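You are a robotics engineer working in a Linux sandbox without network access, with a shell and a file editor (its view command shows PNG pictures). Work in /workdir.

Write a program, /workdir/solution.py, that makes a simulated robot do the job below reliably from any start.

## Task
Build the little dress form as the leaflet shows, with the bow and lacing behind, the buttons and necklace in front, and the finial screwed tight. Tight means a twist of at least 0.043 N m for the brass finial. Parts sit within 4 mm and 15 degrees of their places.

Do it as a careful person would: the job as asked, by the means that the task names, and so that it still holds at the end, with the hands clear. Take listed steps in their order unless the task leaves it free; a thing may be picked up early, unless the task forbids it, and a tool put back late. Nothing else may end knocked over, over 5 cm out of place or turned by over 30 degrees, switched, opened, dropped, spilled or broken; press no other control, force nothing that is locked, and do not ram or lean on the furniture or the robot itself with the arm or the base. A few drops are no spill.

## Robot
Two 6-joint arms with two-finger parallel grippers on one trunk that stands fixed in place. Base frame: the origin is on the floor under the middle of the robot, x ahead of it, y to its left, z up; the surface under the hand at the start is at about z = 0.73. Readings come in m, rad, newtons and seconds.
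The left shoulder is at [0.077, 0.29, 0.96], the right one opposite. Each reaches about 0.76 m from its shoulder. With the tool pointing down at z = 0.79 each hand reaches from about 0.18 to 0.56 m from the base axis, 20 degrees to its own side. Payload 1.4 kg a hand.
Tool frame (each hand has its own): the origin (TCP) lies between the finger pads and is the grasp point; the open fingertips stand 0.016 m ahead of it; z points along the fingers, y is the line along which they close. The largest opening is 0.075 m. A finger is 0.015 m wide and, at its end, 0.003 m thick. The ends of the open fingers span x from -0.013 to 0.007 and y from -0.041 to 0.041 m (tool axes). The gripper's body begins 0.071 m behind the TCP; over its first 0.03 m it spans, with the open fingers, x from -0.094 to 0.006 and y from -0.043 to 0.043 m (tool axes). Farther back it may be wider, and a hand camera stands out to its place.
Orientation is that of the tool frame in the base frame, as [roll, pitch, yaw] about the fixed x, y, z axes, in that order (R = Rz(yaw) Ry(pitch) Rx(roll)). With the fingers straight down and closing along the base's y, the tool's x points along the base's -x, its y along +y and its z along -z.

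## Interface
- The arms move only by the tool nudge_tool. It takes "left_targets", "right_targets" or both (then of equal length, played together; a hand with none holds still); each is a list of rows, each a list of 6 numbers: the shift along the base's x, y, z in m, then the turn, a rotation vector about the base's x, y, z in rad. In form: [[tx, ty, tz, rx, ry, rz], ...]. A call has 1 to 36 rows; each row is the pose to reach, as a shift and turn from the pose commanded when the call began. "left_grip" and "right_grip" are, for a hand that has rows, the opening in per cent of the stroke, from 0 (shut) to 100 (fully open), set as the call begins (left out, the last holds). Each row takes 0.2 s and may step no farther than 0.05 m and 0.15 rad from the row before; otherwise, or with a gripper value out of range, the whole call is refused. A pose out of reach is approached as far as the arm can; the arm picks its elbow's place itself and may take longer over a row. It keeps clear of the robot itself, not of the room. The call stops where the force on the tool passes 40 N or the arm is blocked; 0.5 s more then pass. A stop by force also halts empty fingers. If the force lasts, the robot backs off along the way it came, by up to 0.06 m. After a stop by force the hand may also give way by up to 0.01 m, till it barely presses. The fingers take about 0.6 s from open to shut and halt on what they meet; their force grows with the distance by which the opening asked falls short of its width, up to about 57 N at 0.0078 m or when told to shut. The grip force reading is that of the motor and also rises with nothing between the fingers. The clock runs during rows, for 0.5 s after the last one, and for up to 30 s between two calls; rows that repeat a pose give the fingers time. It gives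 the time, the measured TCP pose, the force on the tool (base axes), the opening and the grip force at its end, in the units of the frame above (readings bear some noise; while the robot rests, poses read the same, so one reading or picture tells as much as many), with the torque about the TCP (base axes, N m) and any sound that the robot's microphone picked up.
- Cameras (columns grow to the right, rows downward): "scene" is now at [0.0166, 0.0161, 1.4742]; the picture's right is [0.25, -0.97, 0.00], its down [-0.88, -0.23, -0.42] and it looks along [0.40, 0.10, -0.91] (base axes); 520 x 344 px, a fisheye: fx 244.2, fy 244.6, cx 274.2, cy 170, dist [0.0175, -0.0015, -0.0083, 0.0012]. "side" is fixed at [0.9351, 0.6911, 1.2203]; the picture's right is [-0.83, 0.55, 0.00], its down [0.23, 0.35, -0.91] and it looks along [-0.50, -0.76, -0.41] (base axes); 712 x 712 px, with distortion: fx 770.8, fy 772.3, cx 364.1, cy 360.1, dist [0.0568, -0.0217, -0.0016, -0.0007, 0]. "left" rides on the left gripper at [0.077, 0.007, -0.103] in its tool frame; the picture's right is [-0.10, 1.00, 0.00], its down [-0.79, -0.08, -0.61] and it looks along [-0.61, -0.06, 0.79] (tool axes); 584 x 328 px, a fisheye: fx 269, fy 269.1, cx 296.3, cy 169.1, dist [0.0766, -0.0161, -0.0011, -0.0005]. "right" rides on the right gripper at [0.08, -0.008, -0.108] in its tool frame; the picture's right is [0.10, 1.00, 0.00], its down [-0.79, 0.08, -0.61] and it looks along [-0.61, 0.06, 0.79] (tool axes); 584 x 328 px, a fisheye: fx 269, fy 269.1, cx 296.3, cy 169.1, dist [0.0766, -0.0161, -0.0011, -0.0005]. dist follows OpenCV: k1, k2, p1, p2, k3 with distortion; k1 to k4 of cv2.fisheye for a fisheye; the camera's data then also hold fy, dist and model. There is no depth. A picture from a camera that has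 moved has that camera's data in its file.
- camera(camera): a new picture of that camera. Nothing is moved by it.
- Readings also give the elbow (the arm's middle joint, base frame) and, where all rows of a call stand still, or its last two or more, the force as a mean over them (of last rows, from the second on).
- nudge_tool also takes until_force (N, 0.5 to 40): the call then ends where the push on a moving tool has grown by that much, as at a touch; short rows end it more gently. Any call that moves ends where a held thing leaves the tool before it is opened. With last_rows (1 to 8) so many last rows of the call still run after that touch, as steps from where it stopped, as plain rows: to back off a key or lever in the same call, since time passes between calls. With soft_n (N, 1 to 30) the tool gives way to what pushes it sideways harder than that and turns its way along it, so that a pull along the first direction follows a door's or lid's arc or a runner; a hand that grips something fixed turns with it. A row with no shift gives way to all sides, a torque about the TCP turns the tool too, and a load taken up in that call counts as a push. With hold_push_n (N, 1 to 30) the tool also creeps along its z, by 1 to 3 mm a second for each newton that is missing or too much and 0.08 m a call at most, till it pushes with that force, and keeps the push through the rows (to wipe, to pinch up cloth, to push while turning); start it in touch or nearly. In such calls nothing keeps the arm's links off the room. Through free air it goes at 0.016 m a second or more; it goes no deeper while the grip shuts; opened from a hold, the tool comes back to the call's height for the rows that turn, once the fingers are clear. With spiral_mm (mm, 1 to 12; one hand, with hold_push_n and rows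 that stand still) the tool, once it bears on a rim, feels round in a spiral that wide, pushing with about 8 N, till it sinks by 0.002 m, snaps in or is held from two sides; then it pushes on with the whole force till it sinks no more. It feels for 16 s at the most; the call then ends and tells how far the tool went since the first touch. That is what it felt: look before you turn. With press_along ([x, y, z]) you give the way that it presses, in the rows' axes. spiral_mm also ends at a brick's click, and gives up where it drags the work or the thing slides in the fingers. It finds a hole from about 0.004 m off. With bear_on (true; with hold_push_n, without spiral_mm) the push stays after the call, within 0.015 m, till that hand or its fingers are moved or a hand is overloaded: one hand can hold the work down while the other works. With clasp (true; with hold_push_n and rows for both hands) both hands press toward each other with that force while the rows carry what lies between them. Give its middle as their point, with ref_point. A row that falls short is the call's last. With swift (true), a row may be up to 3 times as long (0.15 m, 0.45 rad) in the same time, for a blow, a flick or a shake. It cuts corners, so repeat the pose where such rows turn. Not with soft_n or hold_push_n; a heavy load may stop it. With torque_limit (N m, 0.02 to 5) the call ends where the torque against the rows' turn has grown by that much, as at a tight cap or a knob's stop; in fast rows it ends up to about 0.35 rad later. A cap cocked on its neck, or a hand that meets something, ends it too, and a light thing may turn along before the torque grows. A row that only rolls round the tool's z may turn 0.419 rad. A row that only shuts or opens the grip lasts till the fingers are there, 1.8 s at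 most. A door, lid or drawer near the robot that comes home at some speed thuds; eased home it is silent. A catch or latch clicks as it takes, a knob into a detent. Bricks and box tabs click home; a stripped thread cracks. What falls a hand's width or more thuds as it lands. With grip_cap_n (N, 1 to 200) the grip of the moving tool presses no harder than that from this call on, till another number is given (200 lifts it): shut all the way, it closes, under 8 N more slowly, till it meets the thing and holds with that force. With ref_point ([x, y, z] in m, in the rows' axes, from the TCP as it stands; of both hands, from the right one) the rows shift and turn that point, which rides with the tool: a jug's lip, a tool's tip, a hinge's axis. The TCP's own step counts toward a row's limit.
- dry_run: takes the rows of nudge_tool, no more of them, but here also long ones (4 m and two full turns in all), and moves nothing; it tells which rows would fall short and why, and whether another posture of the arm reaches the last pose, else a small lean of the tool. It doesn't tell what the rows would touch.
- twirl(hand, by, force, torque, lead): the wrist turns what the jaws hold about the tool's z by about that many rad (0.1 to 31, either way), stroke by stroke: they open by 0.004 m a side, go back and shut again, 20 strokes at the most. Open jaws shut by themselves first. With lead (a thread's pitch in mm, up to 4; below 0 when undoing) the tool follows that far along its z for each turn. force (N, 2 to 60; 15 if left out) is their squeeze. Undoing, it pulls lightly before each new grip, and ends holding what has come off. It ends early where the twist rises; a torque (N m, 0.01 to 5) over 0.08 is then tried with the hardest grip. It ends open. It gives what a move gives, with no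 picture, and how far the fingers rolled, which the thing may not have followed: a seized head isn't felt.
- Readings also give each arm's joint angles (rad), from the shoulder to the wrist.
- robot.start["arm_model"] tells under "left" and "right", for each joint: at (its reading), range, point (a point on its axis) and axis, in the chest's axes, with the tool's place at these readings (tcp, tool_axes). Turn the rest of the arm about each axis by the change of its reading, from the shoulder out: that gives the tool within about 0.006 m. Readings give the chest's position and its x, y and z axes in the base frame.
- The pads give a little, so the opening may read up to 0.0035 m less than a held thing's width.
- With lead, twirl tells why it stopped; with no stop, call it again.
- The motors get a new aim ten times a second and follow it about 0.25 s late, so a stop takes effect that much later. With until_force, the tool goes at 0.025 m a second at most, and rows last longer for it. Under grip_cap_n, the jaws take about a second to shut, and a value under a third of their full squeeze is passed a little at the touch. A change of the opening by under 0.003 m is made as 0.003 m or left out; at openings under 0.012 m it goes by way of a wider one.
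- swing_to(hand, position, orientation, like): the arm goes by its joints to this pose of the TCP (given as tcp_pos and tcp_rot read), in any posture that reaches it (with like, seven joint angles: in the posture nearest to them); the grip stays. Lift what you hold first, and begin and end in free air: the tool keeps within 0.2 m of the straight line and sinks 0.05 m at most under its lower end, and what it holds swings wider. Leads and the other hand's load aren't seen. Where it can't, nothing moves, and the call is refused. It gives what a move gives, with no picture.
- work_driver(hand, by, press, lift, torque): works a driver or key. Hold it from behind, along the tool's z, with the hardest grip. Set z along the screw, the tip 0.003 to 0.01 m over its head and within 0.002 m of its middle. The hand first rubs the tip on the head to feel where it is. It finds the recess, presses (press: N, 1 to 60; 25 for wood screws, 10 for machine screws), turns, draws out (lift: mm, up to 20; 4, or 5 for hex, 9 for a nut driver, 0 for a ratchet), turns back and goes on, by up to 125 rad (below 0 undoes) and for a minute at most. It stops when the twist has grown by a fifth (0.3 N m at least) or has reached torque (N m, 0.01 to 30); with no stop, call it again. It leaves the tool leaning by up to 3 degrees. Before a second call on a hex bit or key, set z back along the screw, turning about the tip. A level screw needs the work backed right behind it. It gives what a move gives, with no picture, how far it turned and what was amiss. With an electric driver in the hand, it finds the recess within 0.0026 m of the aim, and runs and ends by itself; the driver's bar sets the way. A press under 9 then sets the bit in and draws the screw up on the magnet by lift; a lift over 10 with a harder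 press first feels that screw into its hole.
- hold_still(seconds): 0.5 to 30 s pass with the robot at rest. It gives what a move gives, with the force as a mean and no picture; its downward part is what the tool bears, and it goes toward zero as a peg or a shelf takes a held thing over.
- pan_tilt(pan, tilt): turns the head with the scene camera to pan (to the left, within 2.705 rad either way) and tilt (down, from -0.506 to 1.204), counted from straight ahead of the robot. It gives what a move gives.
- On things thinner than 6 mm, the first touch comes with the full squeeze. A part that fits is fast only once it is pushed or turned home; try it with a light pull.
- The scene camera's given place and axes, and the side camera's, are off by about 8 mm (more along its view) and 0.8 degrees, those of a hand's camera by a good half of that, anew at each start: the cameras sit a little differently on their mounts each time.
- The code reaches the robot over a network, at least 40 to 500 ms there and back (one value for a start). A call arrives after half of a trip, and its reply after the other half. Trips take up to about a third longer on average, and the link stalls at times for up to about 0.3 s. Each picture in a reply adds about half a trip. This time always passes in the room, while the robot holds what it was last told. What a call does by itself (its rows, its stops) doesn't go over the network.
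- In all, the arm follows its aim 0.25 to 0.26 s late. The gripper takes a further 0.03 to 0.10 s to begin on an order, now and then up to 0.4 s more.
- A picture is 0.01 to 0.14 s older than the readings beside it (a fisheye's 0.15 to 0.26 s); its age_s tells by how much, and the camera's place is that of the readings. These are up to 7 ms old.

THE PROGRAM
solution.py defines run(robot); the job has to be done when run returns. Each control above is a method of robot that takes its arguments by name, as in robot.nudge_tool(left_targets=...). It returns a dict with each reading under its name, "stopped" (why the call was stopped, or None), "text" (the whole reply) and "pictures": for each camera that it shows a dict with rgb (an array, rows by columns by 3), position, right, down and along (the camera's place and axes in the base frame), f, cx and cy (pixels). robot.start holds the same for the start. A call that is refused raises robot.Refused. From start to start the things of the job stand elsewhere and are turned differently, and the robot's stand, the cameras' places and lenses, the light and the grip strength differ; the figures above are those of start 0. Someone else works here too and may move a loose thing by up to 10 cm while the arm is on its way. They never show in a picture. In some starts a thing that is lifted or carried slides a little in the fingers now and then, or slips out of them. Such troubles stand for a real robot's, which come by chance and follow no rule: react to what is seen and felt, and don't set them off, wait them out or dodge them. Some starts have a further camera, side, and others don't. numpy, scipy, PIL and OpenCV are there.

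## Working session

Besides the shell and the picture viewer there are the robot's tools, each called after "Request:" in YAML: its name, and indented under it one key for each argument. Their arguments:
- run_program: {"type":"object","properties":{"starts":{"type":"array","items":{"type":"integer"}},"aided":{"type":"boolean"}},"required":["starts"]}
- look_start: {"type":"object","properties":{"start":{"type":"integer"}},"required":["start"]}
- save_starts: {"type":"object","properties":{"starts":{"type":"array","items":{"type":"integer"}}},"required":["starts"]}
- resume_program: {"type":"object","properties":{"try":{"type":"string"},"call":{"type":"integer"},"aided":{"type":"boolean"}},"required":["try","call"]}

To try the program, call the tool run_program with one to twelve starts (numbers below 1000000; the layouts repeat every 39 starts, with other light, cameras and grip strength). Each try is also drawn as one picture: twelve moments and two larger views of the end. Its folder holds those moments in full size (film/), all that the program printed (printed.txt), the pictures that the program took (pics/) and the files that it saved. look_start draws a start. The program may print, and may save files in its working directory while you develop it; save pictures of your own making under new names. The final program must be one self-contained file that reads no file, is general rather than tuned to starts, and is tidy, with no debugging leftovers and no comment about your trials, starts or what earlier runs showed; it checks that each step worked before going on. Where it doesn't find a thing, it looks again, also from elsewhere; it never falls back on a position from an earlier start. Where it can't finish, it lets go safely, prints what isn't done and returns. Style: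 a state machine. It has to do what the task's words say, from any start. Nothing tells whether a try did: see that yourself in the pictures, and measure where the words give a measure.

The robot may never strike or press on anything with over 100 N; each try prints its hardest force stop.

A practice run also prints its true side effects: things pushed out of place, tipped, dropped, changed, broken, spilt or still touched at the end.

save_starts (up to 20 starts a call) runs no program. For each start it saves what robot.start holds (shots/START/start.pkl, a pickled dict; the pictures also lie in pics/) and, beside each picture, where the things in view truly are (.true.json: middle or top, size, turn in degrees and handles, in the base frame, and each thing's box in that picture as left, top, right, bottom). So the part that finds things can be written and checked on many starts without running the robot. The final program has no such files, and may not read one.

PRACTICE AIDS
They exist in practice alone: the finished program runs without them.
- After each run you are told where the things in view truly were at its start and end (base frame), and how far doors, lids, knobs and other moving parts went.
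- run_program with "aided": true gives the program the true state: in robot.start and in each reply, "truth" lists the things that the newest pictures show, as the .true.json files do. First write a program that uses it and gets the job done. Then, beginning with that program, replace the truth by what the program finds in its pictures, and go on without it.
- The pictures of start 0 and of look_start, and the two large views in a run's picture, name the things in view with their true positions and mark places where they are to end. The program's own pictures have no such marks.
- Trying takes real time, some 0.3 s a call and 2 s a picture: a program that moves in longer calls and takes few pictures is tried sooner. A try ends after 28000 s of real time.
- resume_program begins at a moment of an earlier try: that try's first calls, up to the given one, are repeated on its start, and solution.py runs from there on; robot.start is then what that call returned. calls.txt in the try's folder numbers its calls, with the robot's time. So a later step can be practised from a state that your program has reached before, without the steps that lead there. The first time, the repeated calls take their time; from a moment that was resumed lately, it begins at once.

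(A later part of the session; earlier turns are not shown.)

```bash
cd /workdir; cat src/10_geometry.py src/20_kinematics.py src/30_shapes.py src/34_parts.py; cat dev/x_full.py dev/util.py dev/t_plan.py
```

```text
"""Builds the little dress form with two arms and their hand cameras.

The program keeps one Gaussian belief over the errors of both arms and the poses of the
board and of all parts.  Every picture corrects it by the edges of the parts' known shapes.
A planner picks hand, grasp and path on that belief, and a state machine (class Builder)
takes the steps of the leaflet, checking each of them before it goes on.
"""
import copy
from collections import namedtuple
from itertools import takewhile

import cv2
import numpy as np
from scipy import ndimage
from scipy.sparse import csgraph
from scipy.spatial.transform import Rotation

cv2.setNumThreads(1)

MM = 0.001
DEG = np.pi / 180
UP = np.array([0.0, 0.0, 1.0])


# ---------------------------------------------------------------------------------------
# Rigid motions.  A pose is a 4 x 4 matrix; all helpers take stacks of them, too.
# ---------------------------------------------------------------------------------------

def rot(vector):
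    vector = np.array(vector, float)
    return Rotation.from_rotvec(vector.reshape(-1, 3)).as_matrix().reshape(vector.shape + (3,))


def rotvec(matrix):
    return Rotation.from_matrix(matrix.reshape(-1, 3, 3)).as_rotvec().reshape(matrix.shape[:-1])


def pose(turn=np.eye(3), place=(0.0, 0.0, 0.0)):
    turn, place = np.asarray(turn, float), np.asarray(place, float)
    result = np.zeros(np.broadcast_shapes(turn.shape[:-2], place.shape[:-1]) + (4, 4))
    result[..., :3, :3], result[..., :3, 3], result[..., 3, 3] = turn, place, 1.0
    return result


def spin(angle, axis=UP):
    """The pose that turns by angle about an axis through the origin."""
    return pose(rot(np.multiply.outer(angle, axis)))


def shift(vector):
    return pose(place=vector)


def invert(frame):
    back = np.swapaxes(frame[..., :3, :3], -1, -2)
    return pose(back, -(back @ frame[..., :3, 3:])[..., 0])


def carry(frame, points):
    """Points given in a frame, in that frame's parent."""
    return points @ np.swapaxes(frame[..., :3, :3], -1, -2) + (
        frame[..., None, :3, 3] if frame.ndim > 2 else frame[:3, 3])


def nudged(frame, step):
    """A pose shifted by step[:3] and turned by step[3:] about its origin, in the parent's axes."""
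    return pose(rot(step[..., 3:]) @ frame[..., :3, :3], frame[..., :3, 3] + step[..., :3])


def gap(start, end):
    """The step that nudges one pose into another."""
    turn = end[..., :3, :3] @ np.swapaxes(start[..., :3, :3], -1, -2)
    return np.concatenate([end[..., :3, 3] - start[..., :3, 3], rotvec(turn)], -1)


def length(vector):
    return np.sqrt(np.einsum("...i,...i->...", vector, vector))


def unit(vector):
    return vector / (length(vector)[..., None] + 1e-12)


def dot(a, b):
    return np.einsum("...i,...i->...", a, b)


def skew(v):
    return np.array([[0, -v[2], v[1]], [v[2], 0, -v[0]], [-v[1], v[0], 0]])


def wrap(angle, period=2 * np.pi):
    return (angle + period / 2) % period - period / 2


def yaw_of(frame):
    return np.arctan2(frame[..., 1, 0] - frame[..., 0, 1], frame[..., 0, 0] + frame[..., 1, 1])


def lean_of(frame):
    return np.arccos(np.clip(frame[..., 2, 2], -1, 1))


def grid(*axes):
    """All combinations of the given values, as one flat array for each."""
    return [a.ravel() for a in np.meshgrid(*axes, indexing="ij")]


def tool_turn(heading, tilt):
    """The tool pointing down, swung by tilt toward heading, with its camera trailing behind."""
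    return spin(heading) @ spin(-tilt, (0.0, 1.0, 0.0)) @ pose(np.diag([-1.0, 1.0, -1.0]))


# ---------------------------------------------------------------------------------------
# The arms' kinematics and bulk.
# ---------------------------------------------------------------------------------------

SIDE = {"left": 1, "right": -1}
OTHER = {"left": "right", "right": "left"}
JOINTS_READ = [0, 1, 3, 4, 5, 6]
JOINT_LOW = np.array([-1.9, -1.3, 0.42, -1.536, 0.035, -2.059])
JOINT_HIGH = np.array([1.9, 2.059, 2.95, 1.536, 3.107, 2.059])
UPPER_ARM, FOREARM, FOREARM_BEND = 0.264, np.hypot(0.245, 0.06), np.arctan2(0.06, 0.245)
SHOULDER_OUT, WRIST_LINK = 0.02, 0.074
WRIST_IN_TOOL = np.array([-0.044, 0.0, -0.1663])
LINK_WEIGHTS = 9.81 * np.array([0.0, 1.47, 0.98, 0.47, 0.4, 0.7])
STROKE = 0.075

Chain = namedtuple("Chain", "tool pivots axes")


def arm_base(side):
    return np.array([0.06, 0.3 * side, 0.96])


def forward(side, q):
    """The tool's pose and each joint's pivot and axis at the joint angles q."""
    cos, sin = np.cos, np.sin
    q1, q2, q3, q4, q5, q6 = np.moveaxis(np.asarray(q, float)[..., None], -2, 0)
    out = np.concatenate([cos(q1), -side * sin(q1), 0 * q1], -1)
    across = np.concatenate([side * sin(q1), cos(q1), 0 * q1], -1)
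    shoulder = arm_base(side) + SHOULDER_OUT * out
    elbow = shoulder + UPPER_ARM * (sin(q2) * out + cos(q2) * UP)
    slope = q2 + q3 - FOREARM_BEND
    knuckle = elbow + FOREARM * (sin(slope) * out + cos(slope) * UP)
    pitch = q2 + q3 + q4
    link, hinge = sin(pitch) * out + cos(pitch) * UP, cos(pitch) * out - sin(pitch) * UP
    wrist = knuckle + WRIST_LINK * link
    z = sin(q5) * link - side * cos(q5) * across
    flank = sin(q5) * across + side * cos(q5) * link
    x, y = cos(q6) * hinge - side * sin(q6) * flank, cos(q6) * flank + side * sin(q6) * hinge
    turn = np.stack([x, y, z], -1)
    pivots = np.stack([arm_base(side) + 0 * out, shoulder, elbow, knuckle, wrist, wrist], -2)
    axes = np.stack([-side * UP + 0 * out, across, across, across, -side * hinge, -side * z], -2)
    return Chain(pose(turn, wrist - turn @ WRIST_IN_TOOL), pivots, axes)


def inverse(side, tool):
    """The joint angles that reach a tool pose; NaN where it is too far."""
    x, z = tool[..., :3, 0], tool[..., :3, 2]
    wrist = tool[..., :3, 3] + tool[..., :3, :3] @ WRIST_IN_TOOL - arm_base(side)
    out = unit(wrist * [1, 1, 0])
    across = np.cross(UP, out)
    sideways = dot(z, across)
    link = unit(z - sideways[..., None] * across)
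    knuckle = wrist - WRIST_LINK * link
    reach, height = dot(knuckle, out) - SHOULDER_OUT, knuckle[..., 2]
    fold = (reach**2 + height**2 - UPPER_ARM**2 - FOREARM**2) / (2 * UPPER_ARM * FOREARM)
    fold = np.where(abs(fold) < 1, np.arccos(np.clip(fold, -1, 1)), np.nan)
    q2 = np.arctan2(reach, height) - np.arctan2(FOREARM * np.sin(fold),
                                                UPPER_ARM + FOREARM * np.cos(fold))
    q3 = fold + FOREARM_BEND
    pitch = np.arctan2(dot(link, out), link[..., 2]) % (2 * np.pi)
    hinge = np.cross(across, link)
    roll = np.arctan2(dot(x, np.cross(z, hinge)), dot(x, hinge))
    return np.stack([-side * np.arctan2(out[..., 1], out[..., 0]), q2, q3, pitch - q2 - q3,
                     np.pi / 2 + side * np.arcsin(np.clip(sideways, -1, 1)), -side * roll], -1)


def joint_room(q):
    """How far the nearest joint is from the end of its range; below zero out of reach."""
    return np.nan_to_num(np.minimum(q - JOINT_LOW, JOINT_HIGH - q).min(-1), nan=-1.0)


def gravity_torques(chain):
    pivots, ahead = chain.pivots, chain.tool[..., None, :3, 2]
    centres = np.concatenate([(pivots[..., :4, :] + pivots[..., 1:5, :]) / 2,
                              pivots[..., 4:, :] + [[0.02], [0.08]] * ahead], -2)
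    moments = np.flip(np.cumsum(np.flip(centres * LINK_WEIGHTS[:, None], -2), -2), -2)
    borne = np.cumsum(LINK_WEIGHTS[::-1])[::-1]
    return dot(chain.axes, np.cross(moments - pivots * borne[:, None], -UP))


def camera_mount(side):
    along, right = np.array([-0.6095, -0.0595 * side, 0.7905]), np.array([-0.0975 * side, 0.9953, 0])
    turn = rot(rotvec(np.stack([right, np.cross(along, right), along], -1)))
    return pose(turn, [0.0798, 0.0078 * side, -0.108])


# Balls (x, y, z, radius in mm, tool frame) that fill a shut finger and the rest of the hand.
FINGER_BALLS = MM * np.array([
    (4.5, 1.5, 14.5, 1.5), (-3, 1.5, 14.5, 1.5), (4, 2.2, 6, 2.5), (-10, 2.2, 6, 2.5),
    (3, 3, -4, 4), (-8, 3, -4, 4), (-18, 3, -4, 4), (1, 4.5, -16, 6), (-13, 4.5, -16, 6),
    (-27, 4.5, -16, 6), (-2, 8, -30, 10), (-21, 8, -30, 10), (-39, 8, -30, 10),
    (-5, 12, -45, 14), (-30, 12, -45, 14), (-55, 12, -45, 14),
    (-7, 13, -63, 16), (-32, 13, -63, 16), (-57, 13, -63, 16), (-80, 13, -63, 16)])
HAND_BALLS = MM * np.array(
    [(x, y, -84, 21) for x in (-8, -44, -80) for y in (-33, 0, 33)]
    + [(-44, 0, -112, 35), (-44, 0, -142, 36), (-44, 0, -172, 42), (-82, 0, -106, 21),
       (5, 0, -118, 11), (26, 0, -116, 11), (47, 0, -114, 11), (66, 0, -112, 14),
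       (84, 0, -112, 25)])


def hand_balls(width):
    finger = FINGER_BALLS + [0, width / 2, 0, 0]
    return np.vstack([finger, finger * [1, -1, 1, 1], HAND_BALLS])


def arm_balls(side, q, riders):
    """Centres and radii of balls round the arm's links and of those that ride on its tool."""
    chain = forward(side, q)
    _, shoulder, elbow, knuckle, wrist, _ = np.moveaxis(chain.pivots, -2, 0)
    hinge = side * chain.axes[..., 4, :]
    crook = elbow + 0.06 * np.cross(unit(knuckle - elbow), chain.axes[..., 2, :])
    links = [wrist + 0.052 * hinge, knuckle + 0.03 * hinge, knuckle, elbow]
    links += [crook + share * (knuckle - crook) for share in (0.1, 0.35, 0.6, 0.8)]
    links += [shoulder + share * (elbow - shoulder) for share in (0.5, 0.75)]
    radii = np.r_[riders[:, 3], 0.042, 0.04, 0.045, 0.055, [0.046] * 6]
    return np.concatenate([carry(chain.tool, riders[:, :3]), np.stack(links, -2)], -2), radii


# ---------------------------------------------------------------------------------------
# The shapes of the parts, as far as pictures show their edges.  Sizes are given in mm.
# A part's origin is the middle of its underside; its z points up and its y to the back.
# ---------------------------------------------------------------------------------------

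OUTLINE, CREASE, WIRE, RIM = range(4)
Contour = namedtuple("Contour", "points normals spacing kind")


def spread_along(start, end, step):
    count = max(1, int(round(length(end - start) / step)))
    return start + (np.arange(count)[:, None] + 0.5) / count * (end - start), (end - start) / count


class Shape:
    """An elliptic loft, rows of (z, half width, half depth, middle's y), with further edges."""

    def __init__(self, rows=None):
        self.edges = np.zeros((0, 13))
        self.rows = self.skin = None
        if rows is not None:
            self._loft(MM * np.array([r if len(r) == 4 else (r[0], r[1], r[1], 0) for r in rows]))

    def _add(self, points, step, one, other, kind=OUTLINE):
        """Edge samples, each with its length along the edge and the normals on either side."""
        columns = np.broadcast_arrays(points, step, one, other)
        block = np.concatenate(columns, -1).reshape(-1, 12)
        self.edges = np.vstack([self.edges, np.c_[block, np.full(len(block), kind)]])

    def _loft(self, rows):
        self.rows, self.body_height = rows, rows[-1, 0]
        count = 4 * int(6 + rows[:, 1].max() / (2.5 * MM))
        angle = np.arange(count)[:, None] * 2 * np.pi / count
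        circle, onward = np.c_[np.cos(angle), np.sin(angle)], np.c_[-np.sin(angle), np.cos(angle)]
        rings = [np.c_[circle * (a, b) + (0, y), np.full(count, z)] for z, a, b, y in rows]
        steps = [np.c_[onward * (a, b), np.zeros(count)] * 2 * np.pi / count for _, a, b, _ in rows]
        bands = [unit(np.cross(steps[i] + steps[i + 1], rings[i + 1] - rings[i]))
                 for i in range(len(rows) - 1)]
        for ring, step, below, above in zip(rings, steps, [-UP] + bands, bands + [UP]):
            self._add(ring, step, below, above)
        skin = []
        for low, high, normal in zip(rings, rings[1:], bands):
            pieces = max(1, int(round(length(high - low).mean() / (1.5 * MM))))
            skin += [np.c_[low + (k + 0.5) / pieces * (high - low), (high - low) / pieces, normal]
                     for k in range(pieces)]
        self.skin = np.array(skin)

    def with_line(self, corners, outward, facing, kind=OUTLINE, step=2.0):
        """The edge of a thin sheet that faces one way and ends toward outward."""
        corners, facing = MM * np.array(corners, float), np.array(facing, float)
        for start, end in zip(corners, corners[1:]):
            side = 1e-3 * np.array(outward, float)
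            self._add(*spread_along(start, end, step * MM), side + facing, side - facing, kind)
        return self

    def with_peg(self, base, half, rise, chamfer):
        """A square peg with a chamfered top."""
        base, half, rise, chamfer = MM * np.array([base, half, rise, chamfer])
        self.rows = np.vstack([self.rows, [(z, half, half, 0) for z in (base + 1e-5, base + rise)]])
        for out in np.array([(1, 0, 0), (0, 1, 0), (-1, 0, 0), (0, -1, 0)], float):
            along, bevel = np.cross(UP, out), unit(out + UP)
            corner, shoulder = half * (out + along), (base + rise - chamfer) * UP
            self._add(*spread_along(corner + base * UP, corner + shoulder, 1.5 * MM), out, along)
            for size, level, one, other in ((half, shoulder, out, bevel),
                                            (half - chamfer, (base + rise) * UP, bevel, UP)):
                ends = size * (out - along) + level, size * (out + along) + level
                self._add(*spread_along(*ends, 1.5 * MM), one, other)
        return self

    def with_cage(self, low, high, tape):
        """Two wire rings (radius, z), four spokes, and eight tapes (two radii, two z, width)."""
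        angle = np.arange(128)[:, None] * np.pi / 64
        out = np.c_[np.cos(angle), np.sin(angle), 0 * angle]
        along = np.cross(UP, out)
        clear = abs(wrap(angle[:, 0], np.pi / 4)) > 0.07
        for radius, z in MM * np.array([low, high]):
            self._add((radius * out + z * UP)[clear], (along * radius * np.pi / 64)[clear],
                      UP, -UP, WIRE)
        for i in range(0, 128, 16):
            if i % 32 == 0:
                ends = np.outer([14, high[0] - 4], out[i]) + low[1] * UP
                self.with_line(ends, along[i], UP, WIRE, 3.0)
            ends = np.outer(tape[:2], out[i]) + np.outer(tape[2:4], UP)
            half = tape[4] / 2 * along[i]
            self.with_line(ends + half, along[i], out[i], step=3.5)
            self.with_line(ends - half, -along[i], out[i], step=3.5)
            self.with_line([ends[1] - half, ends[1] + half], UP, out[i], step=5.0)
        return self

    def contour(self, eye):
        """The edges that face an eye: points, normals across the view, lengths and kinds."""
        points, step, one, other = (self.edges[:, i:i + 3] for i in (0, 3, 6, 9))
        kind, view = self.edges[:, 12].astype(int), unit(eye - points)
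        first, second = dot(one, view), dot(other, view)
        crease = (np.minimum(first, second) > 0.15) & (dot(one, other) < 0.6)
        shown = (first * second < 0) | crease
        normals = unit(np.cross(step, view))
        normals *= np.sign(dot(normals, one + other) + 1e-12)[:, None]
        found = [a[shown] for a in (points, normals, step, np.where(crease, CREASE, kind))]
< truncated lines 331-412 >
... r.last.get('truth',[]) or [] if t['name'] in _TN};o=[]
    for n in b.parts():
        if n in T and (b.parent[n]!='board' or n==_D.get('name') or n=='foot'):
            t=T[n];F=b.place(n);h=HEIGHT[n]+(0 if n=='finial' else .008 if n=='neck' else .011)
            c=carry(F,np.array([0,-_OFF.get(n,0),h/2]));e=(c-np.array(t['centre']))*1000
            y=wrap(np.degrees(yaw_of(F))-t['yaw'],360 if n in FACED else 90)
            o.append(f"{n[:3]}({e[0]:.1f},{e[1]:.1f},{e[2]:.1f}|{y:.0f}|{lean_of(F)*57.3:.0f}/{t['tilt']})")
    return ' '.join(o[:1]+o[1:][-3:])
def _wrap(owner,name,after=None,before=None):
    f=getattr(owner,name)
    def g(*a,**k):
        if before: before(*a,**k)
        x=f(*a,**k)
        if after: after(x,*a,**k)
        return x
    setattr(owner,name,g)
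def _looked(v,rig,hand,skip=()):
    b=rig.belief;want=[n for n in v.seen if n in (hand,'board',_D.get('name')) or (n in ORDER and b.parent[n]!='board')]
    bad=[n for n in v.seen if n not in want and v.seen[n].support<.5 and v.seen[n].points>25]
    _note('look',hand[0],' '.join(f'{n[:3]}:{v.seen[n].support:.2f}/{v.seen[n].closeness:.2f}/{v.seen[n].points}' for n in want[:2]+want[2:][-3:]+bad),'||',_truth_errors(b,_D['robot']))
    _pickle.dump((_D['robot'].n,hand,_plain(b)),_D['bf']);_D['bf'].flush()
def _state(name):
    def before(s):
        m=s.move;extra=''
        if name=='fetch':
            _D['name']=m.hold.name;T=s.belief.place(m.hold.name)@m.turn@m.grasp
            extra=f"{m.hold.name} {m.hand} ease {m.ease:.2f} tilt {np.degrees(np.arctan2(-T[2,0],-T[2,2])):.0f} skew {np.degrees(wrap(yaw_of(m.turn),np.pi/2)):.0f} "+('seat' if m.spot is None else f'spot {m.spot[:2,3]*1000} lean {lean_of(m.spot)*57.3:.0f}')
        if name=='recover': extra=str(s.setback)+' @'+' < '.join(f'{x.name}:{x.lineno}' for x in _traceback.extract_tb(s.setback.__traceback__)[:0:-1])
        _note('STATE',name,extra)
        if name=='decide' and not any(s.belief.held(h) for h in SIDE):
            _pickle.dump(dict(belief=_plain(s.belief),aims=s.rig.aims,tight=s.tight,last_places=s.last_places,turns=s.turns,start=_D['start']),open(f"snap_{_D['robot'].n:04d}.pkl",'wb'))
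    return before
def _hooks():
    me=_sys.modules[__name__] if __name__ in _sys.modules else None
    G=type('G',(),{'__getattr__':lambda s,k:globals()[k],'__setattr__':lambda s,k,v:globals().__setitem__(k,v)})()
    _wrap(Rig,'look',_looked)
    _wrap(Rig,'glide',lambda x,rig,hand,*tools,**k:_note('glide',hand[0],'miss',miss_of(rig.belief,hand,tools[-1])*1000,gap(tools[-1],rig.belief.place(hand))[3:]*57.3))
    _wrap(Rig,'travel',lambda x,rig,hand,goal,*a,**k:_note('travel',hand[0],'off',(rig.belief.joints(hand)-goal)*57.3))
    _wrap(Rig,'grip',lambda x,rig,hand,o:_note('grip',hand[0],f'{o*1000:.0f} -> {rig.width(hand)*1000:.1f}'))
    _wrap(G,'read_twist',lambda x,rig,*a:_note('twist unclear') if x is None else _note('twist',x*57.3,f'wind {wind_up(x)*57.3:.1f} thread {thread_left(rig.belief)*1000:.1f}',[(t['name'][:3],t['yaw']) for t in _D['robot'].last.get('truth',[]) or [] if 'hoop' in t['name'] or 'bust' in t['name'] or 'foot' in t['name'] or 'neck' in t['name']],_truth_errors(rig.belief,_D['robot'])))
    _wrap(G,'socket_yaw',lambda x,*a:_note('socket',x[0]*57.3,x[1]))
    _wrap(G,'watch',lambda x,*a,**k:_note('watch',x))
    _wrap(G,'find_on_form',lambda x,*a,**k:_note('find_on_form',x))
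    Search.log=();_wrap(Search,'candidates',lambda x,S,*a:setattr(S,'log',list(S.log)+x))
    _wrap(Search,'find',lambda x,S,*a,**k:_note('found',' '.join(f'{n[:3]}:{max(g.score for g in S.log if g.name==n):.2f}'+('' if n in S.belief.value else '(MISSING)') for n in ORDER if any(g.name==n for g in S.log))))
    _wrap(G,'calibrate',lambda x,*a,**k:_note('calibrate',x))
    for n in ('find_board','survey','search','decide','fetch','stage','put_aside','fit','take_finial','screw','inspect','straighten','recover','examine','finish'): _wrap(Builder,n,before=_state(n))
_DROPS={}
_STOP_AT_SCREW=True
def _drops():
    import os
    todo={n:list(x) for n,x in _DROPS.get(int(os.getcwd().split('start')[-1].split('_')[0]),{}).items()};follow=Rig.follow
    def f(rig,hand,path,speeds,opening=None,rest=1):
        name=rig.belief.held(hand)
        to_seat=any(x.name=='line_up' for x in _traceback.extract_stack())
        if not todo.get(name) or len(path)<30 or np.ndim(speeds)==0: return follow(rig,hand,path,speeds,opening,rest)
        if todo[name][0] is None or (not to_seat and todo[name][0]>.55):
            if todo[name][0] is None: todo[name].pop(0)
            return follow(rig,hand,path,speeds,opening,rest)
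        k=min(max(int(todo[name].pop(0)*len(path)),3),len(path)-4)
        follow(rig,hand,path[:k],speeds[:k],None,0);_note('DROP',name,(rig.belief.place(name)[:3,3]-rig.belief.place('foot')[:3,3])*1000)
        follow(rig,hand,path[k:k+4],speeds[k:k+4],rig.width(hand)+.008,0);rig.grip(hand,0.)
        raise Setback('the arm stopped: a held thing left the tool')
    Rig.follow=f
    if _STOP_AT_SCREW: Builder.screw=lambda s:s.sweep.let_go() or s.sweep.leave()
def run(robot):
    if _DROPS: _drops()
    robot=_D['robot']=Logged(robot);_D['bf']=open('beliefs.pkl','wb');_hooks()
    _D['start']=robot.start;snap=_pickle.load(open(_SNAP,'rb')) if _SNAP else None
    if snap: now=robot.start;robot.start=_D['start']=dict(now,pictures=snap['start']['pictures'])
    builder=Builder(robot);_D['rig']=rig=builder.rig
    if snap:
        robot.start=snap['start'];rig.blank=Rig(robot).blank
        snap['belief'].setdefault('failures',{h:() for h in SIDE});rig.belief.__dict__=dict(snap['belief'],posture={h:Posture(*p) for h,p in snap['belief']['posture'].items()})
        rig.aims=snap['aims'];builder.tight=snap['tight'];builder.last_places=snap['last_places'];builder.turns=snap.get('turns',0);builder.tumbled=True;builder.find_board=builder.decide
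    try: builder.run()
    except Exception: _traceback.print_exc(file=_sys.stdout)
    import resource;_note('END rss',resource.getrusage(resource.RUSAGE_SELF).ru_maxrss//1024,'wall',round(_time.time()-_T0))
import sys; sys.path.insert(0,'/workdir')
import core
from core import *
import pickle, time
from mont import mont
np.set_printoptions(precision=2,suppress=True,linewidth=190)
TN={'cast foot':'foot','turned column':'column','large skirt hoop':'large hoop','middle skirt hoop':'middle hoop','small skirt hoop':'small hoop','hip block':'hip','corset block':'corset','bust block':'bust','neck piece':'neck','brass finial':'finial','teal project board':'board'}
OFF={'hip':-.005,'corset':.0026,'bust':.0033}
def tpose(t):
    n=TN[t['name']];y=np.radians(t['yaw']);o=OFF.get(n,0)
    if n=='board': return pose(rot(UP*y),[*t['centre'][:2],.739])
    if n=='finial' and t['tilt']>60:
        R=rot(UP*y)@rot([0,np.pi/2,0]);return pose(R,np.array(t['centre'])-R[:,2]*.011)
    return pose(rot(UP*y),[t['centre'][0]-o*np.sin(y),t['centre'][1]+o*np.cos(y),t['foot_top_z'][0]])
def readlog(path):
    L=[]
    with open(path,'rb') as f:
        while True:
            try: x=pickle.load(f)
            except EOFError: break
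            if isinstance(x,list): L+=x
            else: L.append(x)
    return L
def old_views(run):
    """views of the hand cameras in an old log, with the truth at that time"""
    L=readlog(f'/workdir/runs/{run}/log.pkl');post={};T={};out=[]
    for name,k,r in L:
        if 't' in r:
            for h in SIDE:
                q=np.array(r[h+'_joint angles'])[JOINTS_READ]
                sense=np.clip(post[h].sense+(q-post[h].q)/.004,-1,1) if h in post else np.zeros(6)
                post[h]=Posture(q,sense,r[h+'_width'])
        now=set()
        for t in r.get('truth',[]):
            if t['name'] in TN: T[TN[t['name']]]=t;now.add(TN[t['name']])
        if name=='camera' and k['camera'] in SIDE:
            v=View(k['camera'],r['pictures'][k['camera']],post);v.truth=dict(T);v.now=now;v.tag=r.get('tag','');out.append(v)
    return out
def dots(im,uv,col,s):
    for u in uv:
        if np.all(np.abs(u)<5000): cv2.circle(im,tuple(int(round(((a+.5)*s-.5)*8)) for a in u),int(5+s),col,-1,cv2.LINE_AA,3)
def overlay(b,v,s=1.5,names=None,mask=False,gamma=.7):
    im=cv2.resize((255*(v.image[:,:,::-1]/255.)**gamma).astype(np.uint8),None,fx=s,fy=s,interpolation=cv2.INTER_CUBIC)
    v.aim(b);fr={n:b.place(n) for n in b.parts()}
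    if mask:
        m=cv2.resize(v.covered,im.shape[1::-1]);im[cv2.morphologyEx(m,cv2.MORPH_GRADIENT,np.ones((2,2),np.uint8))>0]=(255,0,255)
    for n in names or ['board',v.hand]+b.parts():
        if n is None: continue
        t=Trace(v,b,n);t.drop_hidden(v,fr)
        if len(t)<3: continue
        t.link(b,b.motion(v.camera));t.measure(v,3);w=t.match(np.zeros(len(b.cov)),.8)[1]
        dots(im,t.pixels[w>.5],(0,255,0),s);dots(im,t.pixels[w<=.5],(0,0,255),s)
    return im
def brief(seen): return ' '.join(f'{n[:3]}:{s.support:.2f}/{s.points}' for n,s in seen.items())
def err(A,B): return gap(A,B)*np.r_[[1000]*3,[57.3]*3]
class Fake:
    def __init__(s,st): s.start=st
    def camera(s,camera): return s.start
class End(BaseException): pass
class Replay:
    class Refused(Exception): pass
    def __init__(s,run): s.L=readlog(f'/workdir/runs/{run}/log.pkl');s.start=s.L[0][2];s.i=0;s.truth={};s.off=0;s._t(s.start)
    def _t(s,r):
        for t in r.get('truth',[]) or []: s.truth[TN.get(t['name'],t['name'])]=t
    def __getattr__(s,name):
        def call(**k):
            s.i+=1
            if s.i>=len(s.L): raise End('log ends')
            n,kk,r=s.L[s.i]
            if n!=name or k.get('camera')!=kk.get('camera'): raise End(f'diverged at {s.i}: {name} {k.get("camera")} vs {n} {kk.get("camera")}')
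            s._t(r);return r
        return call
def survey_of(run):
    """belief after the head pictures, hand views and truth of a survey log"""
    L=readlog(f'/workdir/runs/{run}/log.pkl');f=Fake(L[0][2]);rig=Rig(f);b=rig.belief;V=[];T={}
    for name,k,r in L:
        for t in r.get('truth',[]) or []: T.setdefault(TN.get(t['name'],t['name']),t)
        if 't' in r:
            rig.reading=r
            for h in SIDE:
                q=rig.angles(h);b.move_arm(h,Posture(q,sense_after(b.posture[h].sense,[q-b.posture[h].q])[-1],rig.width(h)))
        if name=='camera':
            f.start=r;v=rig.picture(k['camera'])
            if v.hand: V.append(v)
            elif not V: find_board(b,v)
            if len(V)==10: break
    return b,V,T
import glob,os
SURVEYS=sorted(os.path.basename(p) for p in glob.glob('/workdir/runs/02[34]_*'))
def crop(b,v,point,half=40,s=4,names=(),gamma=.8):
    """enlarged crop round a world point, with the outlines of some things"""
    v.aim(b);u=v.pixels(point);M=np.array([[s,0,(half-u[0])*s],[0,s,(half-u[1])*s]])
    im=cv2.warpAffine((255*(v.image[:,:,::-1]/255.)**gamma).astype(np.uint8),M,(2*half*s,)*2,flags=cv2.INTER_CUBIC)
    fr={n:b.place(n) for n in b.parts()}
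    for n in names:
        if n not in b.value: continue
        t=Trace(v,b,n);t.drop_hidden(v,fr)
        if len(t)<3: continue
        t.link(b,b.motion(v.camera));t.measure(v,3);w=t.match(np.zeros(len(b.cov)),.8)[1]
        for p,ww in zip(t.pixels,w): cv2.circle(im,tuple(np.round((M@np.r_[p,1])*8).astype(int)),9,(0,255,0) if ww>.5 else (0,0,255),-1,cv2.LINE_AA,3)
    return im
def unplain(d):
    b=object.__new__(Belief);d.setdefault('failures',{h:() for h in SIDE});b.__dict__=dict(d,posture={h:Posture(*p) for h,p in d['posture'].items()});return b
def looks_of(run):
    """{call number: (belief after the look, view)} of a full run"""
    L=readlog(f'/workdir/runs/{run}/log.pkl');out={}
    for n,hand,d in readlog(f'/workdir/runs/{run}/beliefs.pkl'):
        b=unplain(d);v=View(hand,L[n][2]['pictures'][hand],b.posture);v.truth={TN[t['name']]:t for t in L[n][2].get('truth',[]) or [] if t['name'] in TN};out[n]=(b,v)
    return out
def snap_of(run,n=None):
    fs=sorted(glob.glob(f'/workdir/runs/{run}/snap_*.pkl'));f=fs[-1] if n is None else [x for x in fs if int(x[-8:-4])>=n][0]
    return unplain(pickle.load(open(f,'rb'))['belief'])
def twist_looks(run):
    out=[]
    for k,d,hand,image,lens,truth in pickle.load(open(f'/tmp/tw_{run}.pkl','rb')):
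        b=unplain(d);v=object.__new__(View);v.__dict__=dict(hand=hand,camera=hand+' camera',image=image.astype(np.float32),lens=lens,postures=dict(b.posture),masks=[],truth=truth);v.aim(b);out.append((k,b,v))
    return out
TW=sorted(os.path.basename(p)[3:-4] for p in glob.glob('/tmp/tw_*.pkl'))
FIN=sorted(os.path.basename(p)[4:-4] for p in glob.glob('/tmp/fin_*.pkl'))
def fin_looks(run):
    """[(call, belief after, view)] from the fetch of the finial to its first stroke"""
    D=pickle.load(open(f'/tmp/fin_{run}.pkl','rb'));out=[]
    for n,name,k,r in D['log']:
        if name=='camera' and n in D['beliefs'] and n<=D['span'][1]:
            h,d=D['beliefs'][n];b=unplain(d);v=View(h,r['pictures'][h],b.posture);v.truth={TN[t['name']]:t for t in r.get('truth',[]) or [] if t['name'] in TN};v.aim(b);out.append((n,b,v))
    return out

_cand=Search.candidates;Search.log=()
def _logged(S,*a):
    x=_cand(S,*a);S.log=list(S.log)+x;return x
Search.candidates=_logged
from util import *
import tools_truth as tt
def truth_belief(s):
    T={TN[n]:t for n,t in tt.truth(s).items() if n in TN};b=Belief()
    for h in SIDE: b.move_arm(h,Posture(PARKED[h],np.zeros(6),STROKE))
    B=tpose(T['board']) if 'board' in T else tpose(T['foot'])@shift([0,.03,0]);B[2,3]=BOARD_TOP;b.put('board',B,np.zeros(6))
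    for n in ORDER:
        X=invert(B)@tpose(T[n]);t=T[n]
        if 3<t['tilt']<60:
            spot=X[:2,3];beyond=abs(spot)-BOARD_HALF;out=np.r_[np.sign(spot)*(beyond==beyond.max()),0]
            X=shift(np.r_[spot,-.003])@spin(t['tilt']*DEG,np.cross(UP,out))@pose(X[:3,:3])
        b.put(n,X,np.zeros(6),'board')
    return b
def tilt_of(T): return np.degrees(np.arctan2(-T[2,0],-T[2,2]))
def sk(m):
    a=round(np.degrees(wrap(yaw_of(m.turn),np.pi/2)));return f'[SK{a}]' if a and m.hold.name not in ROUND else ''
if __name__=='__main__':
  for s in map(int,sys.argv[1:]):
    b=truth_belief(s);o=[];t0=time.time();R=np.random.default_rng(0)
    for n in ORDER[:0:-1]:
        for k in range(3):
            m=direct_move(b,n)
            if m is None or m.ease<EASY_ENOUGH:
                t1=time.time();m2=staging_move(b,n,R)
                if m2 is None: o.append(f'{n[:3]} NOSTAGE({m.ease if m else 0:.2f})');break
                o.append(f'{n[:3]}>{m2.hand[0]}{tilt_of(b.place(n)@m2.turn@m2.grasp):.0f}/{tilt_of(m2.spot@m2.grasp):.0f}:{m2.ease:.2f}{sk(m2)}({time.time()-t1:.0f}s)')
                X=m2.spot
                if lean_of(X)<1: X=shift(np.r_[X[:2,3],BOARD_TOP])@spin(yaw_of(X))
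                b.put(n,invert(b.place('board'))@X,np.zeros(6),'board')
    o.append('||')
    for n in ORDER[1:]:
        m=direct_move(b,n);o.append(f'{m.hand[0]}{tilt_of(m.grasp):.0f}:{m.ease:.1f}{sk(m)}' if m else n[:3]+':NONE')
    print(s,' '.join(o),f'{time.time()-t0:.0f}s')
```

```bash
cd /workdir/runs; cat 037_start163/printed.txt | head -30; grep -n "STATE\|doesn't" 037_start163/notes.txt | head -60
```

```text
Setback: the column doesn't go on.
Setback: the column doesn't go on.
Setback: the column doesn't go on.
Setback: the column doesn't go on.
Setback: the column doesn't go on.
Setback: the column doesn't go on.
Setback: the right arm stopped: stopped in row 5 (right hand): the held thing left the tool; the commanded pose is now the measured one.
The dress form is built.
1:[0 t0 c0] STATE find_board 
6:[7 t8 c1] STATE survey 
20:[28 t41 c19] STATE decide 
21:[28 t41 c20] STATE fetch finial right ease 0.31 tilt 46 skew 0 spot [ 234.  -498.2] lean 21
36:[42 t72 c21] STATE stage 
45:[50 t86 c21] STATE decide 
46:[50 t86 c22] STATE fetch bust left ease 0.96 tilt 30 skew 0 spot [542.3  53.5] lean 0
61:[64 t100 c23] STATE stage 
70:[72 t110 c23] STATE decide 
71:[72 t110 c24] STATE fetch column right ease 1.00 tilt 30 skew -0 seat
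87:[87 t133 c25] STATE fit 
105:[103 t153 c27] STATE recover the column doesn't go on @lower:2355 < fit:2363 < fit:2761 < g:2880
108:[105 t160 c27] STATE decide 
109:[105 t160 c27] STATE fit 
123:[117 t175 c28] STATE recover the column doesn't go on @lower:2355 < fit:2363 < fit:2761 < g:2880
126:[119 t182 c28] STATE decide 
127:[119 t182 c28] STATE fit 
144:[134 t198 c30] STATE recover the column doesn't go on @lower:2355 < fit:2362 < fit:2761 < g:2880
147:[136 t205 c30] STATE decide 
148:[136 t205 c30] STATE put_aside 
149:[136 t205 c31] STATE stage 
158:[144 t214 c32] STATE decide 
159:[144 t214 c32] STATE fetch column left ease 1.00 tilt 30 skew 0 seat
175:[159 t234 c34] STATE fit 
187:[169 t247 c35] STATE recover the column doesn't go on @lower:2355 < fit:2363 < fit:2761 < g:2880
190:[171 t253 c35] STATE decide 
191:[171 t253 c35] STATE fit 
212:[190 t268 c37] STATE recover the column doesn't go on @lower:2355 < fit:2363 < fit:2761 < g:2880
215:[192 t274 c37] STATE decide 
216:[192 t274 c37] STATE fit 
228:[202 t286 c38] STATE recover the column doesn't go on @lower:2355 < fit:2363 < fit:2761 < g:2880
231:[204 t292 c38] STATE decide 
232:[204 t292 c38] STATE put_aside 
233:[204 t292 c39] STATE stage 
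242:[212 t301 c40] STATE decide 
243:[212 t301 c40] STATE fetch column right ease 0.49 tilt 10 skew -0 seat
254:[222 t318 c41] STATE fit 
271:[237 t336 c42] STATE decide 
272:[237 t336 c43] STATE fetch large hoop right ease 0.67 tilt 40 skew 0 seat
280:[245 t347 c44] STATE recover the right arm stopped: stopped in row 5 (right hand): the held thing left the tool; the commanded pose is now the measured one @command:1571 < follow:1588 < glide:1612 < g:2880 < pick:2209 < fetch:2737 < g:2880
286:[250 t361 c44] STATE decide 
287:[250 t361 c44] STATE search 
294:[259 t379 c46] STATE decide 
295:[259 t379 c47] STATE fetch large hoop right ease 0.54 tilt 50 skew 0 seat
309:[272 t395 c48] STATE fit 
324:[285 t412 c49] STATE decide 
325:[285 t412 c49] STATE fetch middle hoop right ease 0.99 tilt 30 skew 0 seat
336:[295 t428 c50] STATE fit 
351:[308 t446 c52] STATE decide 
352:[308 t446 c52] STATE fetch small hoop right ease 1.00 tilt 30 skew 0 seat
365:[320 t462 c53] STATE fit 
392:[345 t484 c56] STATE decide 
393:[345 t484 c56] STATE fetch hip right ease 0.74 tilt 10 skew 0 seat
404:[355 t499 c57] STATE fit 
425:[374 t522 c58] STATE decide 
426:[374 t522 c59] STATE fetch corset right ease 1.00 tilt 30 skew 0 seat
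437:[384 t538 c60] STATE fit 
464:[409 t560 c63] STATE decide 
465:[409 t560 c63] STATE fetch bust right ease 0.96 tilt 35 skew 0 seat
480:[423 t577 c64] STATE fit 
```

```bash
cd /workdir; cat src/34_parts.py src/32_tables.py; sed -n 1,60p src/40_belief.py
```

```text
BOARD_TOP, BOARD_THICKNESS = 0.739, 0.009
BOARD_HALF, BAIZE_HALF = np.array([0.43, 0.165]), np.array([0.42, 0.155])

ORDER = list(LOFTS)
FACED, ROUND = ("hip", "corset", "bust"), ("neck", "finial")
HEIGHT = {name: MM * (18 if name == "neck" else rows[-1][0]) for name, rows in LOFTS.items()}
RADIUS = {name: MM * (CAGES[name][2][0] if name in CAGES else max(row[1] for row in rows))
          for name, rows in LOFTS.items()}


def part_shape(name):
    shape = Shape(LOFTS[name])
    if name not in ("neck", "finial"):
        shape.with_peg(HEIGHT[name] / MM, *PEG)
    return shape.with_cage(*CAGES[name]) if name in CAGES else shape


def board_shape():
    shape = Shape()
    for out in np.array([(1, 0, 0), (0, 1, 0), (-1, 0, 0), (0, -1, 0)]):
        half, along = np.r_[BAIZE_HALF, 0] / MM, np.cross(UP, out)
        shape.with_line([out * half + way * along * (half - 12) for way in (-1, 1)], out, UP, RIM, 8.0)
    return shape


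def finger_shape(width):
    shape = Shape()
    for side, edges in FINGER_EDGES.items():
        pad, back = (np.add(edge, (0, width / MM / 2, 0)) * (1, side, 1) for edge in edges)
        shape.with_line(pad, (0, -side, 0), (0.6, 0, -0.8))
        shape.with_line(back, (0, side, 0), (0.6, 0, -0.8))
        shape.with_line([pad[0], back[0]], (0.8, 0, 0.6), (0.6, 0, -0.8), step=1.0)
    return shape


SHAPES = {name: part_shape(name) for name in ORDER} | {"board": board_shape()}


PEG = (4.5, 11.0, 1.5)
PEG_RISE = PEG[1] * MM
WIRE_RADIUS = 1.4 * MM
HUB = [(0, 10.35), (22, 10.35)]
LOFTS = {
    "foot": [(0, 46.7), (5.8, 46.9), (9.7, 35), (13, 17.5), (16, 13.5)],
    "column": [(0, 12.9), (2.3, 12.9), (5.3, 11.1), (13.6, 10.7), (18.8, 13.3), (22.4, 11.2),
               (26.8, 10.1), (29.3, 11.8), (30, 11.8)],
    "large hoop": HUB,
    "middle hoop": HUB,
    "small hoop": HUB,
    "hip": [(0, 28.2, 22.3, 2.8), (5.4, 29.1, 23.9, 3.2), (13.5, 27.3, 22.2, 2.8),
            (21.7, 22.7, 17.8, 1.1), (28, 19.1, 14.6, 0.4)],
    "corset": [(0, 18.9, 14.5, 0.3), (8.8, 16.8, 13, 1.1), (20.9, 20.3, 15.8, -0.1),
               (32, 23.8, 18.9, -2.6)],
    "bust": [(0, 23.7, 18.8, -2.2), (4.9, 24.1, 20, -3.1), (12.6, 25.5, 18.4, -1.7),
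             (19.3, 27.7, 16.1, -0.4), (24.8, 28.4, 13.6, 0.3), (31.2, 17.3, 11.3, 0.3),
             (34, 9.7, 10.3, 0.1)],
    "neck": [(0, 10.6), (6.1, 9.8), (12, 10.2), (14.4, 11.4), (17.1, 11.4), (17.5, 2.8),
             (24.6, 2.9), (26, 1.9)],
    "finial": [(0, 8.5), (9.8, 8.5), (9.9, 4.6), (13.7, 7.8), (17.4, 6.6), (21.6, 1.7)],
}
CAGES = {
    "large hoop": ((65.3, 2.7), (60.3, 13.2), (68.7, 58.2, 0.6, 21.6, 6.5)),
    "middle hoop": ((54.2, 2.7), (48.7, 13.2), (57.4, 46.1, 0.6, 21.6, 6.5)),
    "small hoop": ((42.1, 2.7), (35, 13.2), (46.1, 31.2, 0.6, 21.6, 6.5)),
}
# The pad's edge and the back edge of each shut finger, from the tip on, in the tool frame.
FINGER_EDGES = {
    1: ([(5, 0.3, 16.2), (-5.5, 0.3, 17), (-17.3, 0.1, 3), (-35.3, 1.3, -16.9)],
        [(5.8, 2.7, 15.9), (5.6, 5.4, 2), (5.7, 7.8, -11.4), (5.7, 17.2, -33.7)]),
    -1: ([(4.9, 0.3, 15.9), (-5.1, 0.3, 15.6), (-18, 0.3, 1.6), (-35.3, 1.4, -17.7)],
         [(5.8, 2.7, 16), (5.8, 5.2, 2.1), (5.9, 7.5, -11.3), (6.1, 15, -30.3)]),
}
# ---------------------------------------------------------------------------------------
# The belief: a Kalman filter over the arms' errors and a tree of poses.
# ---------------------------------------------------------------------------------------

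Posture = namedtuple("Posture", "q sense width")

# An arm's errors: for each joint an offset, a sag for each N m, its play and what is left
# over and changes with each move; then a shift of the whole arm.
ARM_MEAN = DEG * np.r_[np.zeros(6), 0, 0.03, 0.09, 0.2, 0.1, 0, np.full(6, 0.06), np.zeros(9)]
ARM_SIGMA = np.r_[DEG * np.array([0.7, 0.7, 0.7, 2.7, 2.7, 2.7, 0, 0.02, 0.04, 0.12, 0.15, 0]),
                  np.full(6, 0.07 * DEG), DEG * np.array([0.12, 0.13, 0.12, 0.16, 0.18, 0.2]),
                  np.full(3, 0.012)]
SLACK, SLACK_SPAN = slice(18, 24), 0.05


def sigmas(across, up, lean, yaw):
    """The uncertainty of a pose, from mm and degrees."""
    return np.array([across * MM, across * MM, up * MM, lean * DEG, lean * DEG, yaw * DEG])


class Belief:
    """Named values with one joint covariance.  A pose is kept in its parent's frame.

    It also keeps, for each hand, the tool poses at which a step has failed.
    """

    def __init__(self):
        self.value, self.parent, self.slot, self.posture = {}, {}, {}, {}
        self.cov, self.failures = np.zeros((0, 0)), {hand: () for hand in SIDE}
        for hand, side in SIDE.items():
            self.put(hand, ARM_MEAN, ARM_SIGMA)
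            self.put(hand + " camera", camera_mount(side), sigmas(3.7, 4.7, 0.45, 0.4), hand)

    def copy(self):
        twin = object.__new__(Belief)
        twin.__dict__ = {key: item.copy() for key, item in self.__dict__.items()}
        return twin

    def restore(self, earlier):
        self.__dict__ = earlier.copy().__dict__

    def put(self, name, value, sigma, parent=None):
        """Sets a value anew, forgetting all that was known of it."""
        if name not in self.slot:
            self.slot[name] = slice(len(self.cov), len(self.cov) + len(sigma))
            self.cov = np.pad(self.cov, (0, len(sigma)))
        own = self.slot[name]
        self.value[name], self.parent[name] = value, parent
        self.cov[own] = self.cov[:, own] = 0
        self.cov[own, own] = np.diag(np.square(sigma))

    def forget(self, name):
        self.value.pop(name, None)
        self.parent.pop(name, None)

    def parts(self):
        return [name for name in ORDER if name in self.value]

    def root(self, name):
        """The lowest part of those that a part is built on."""
```

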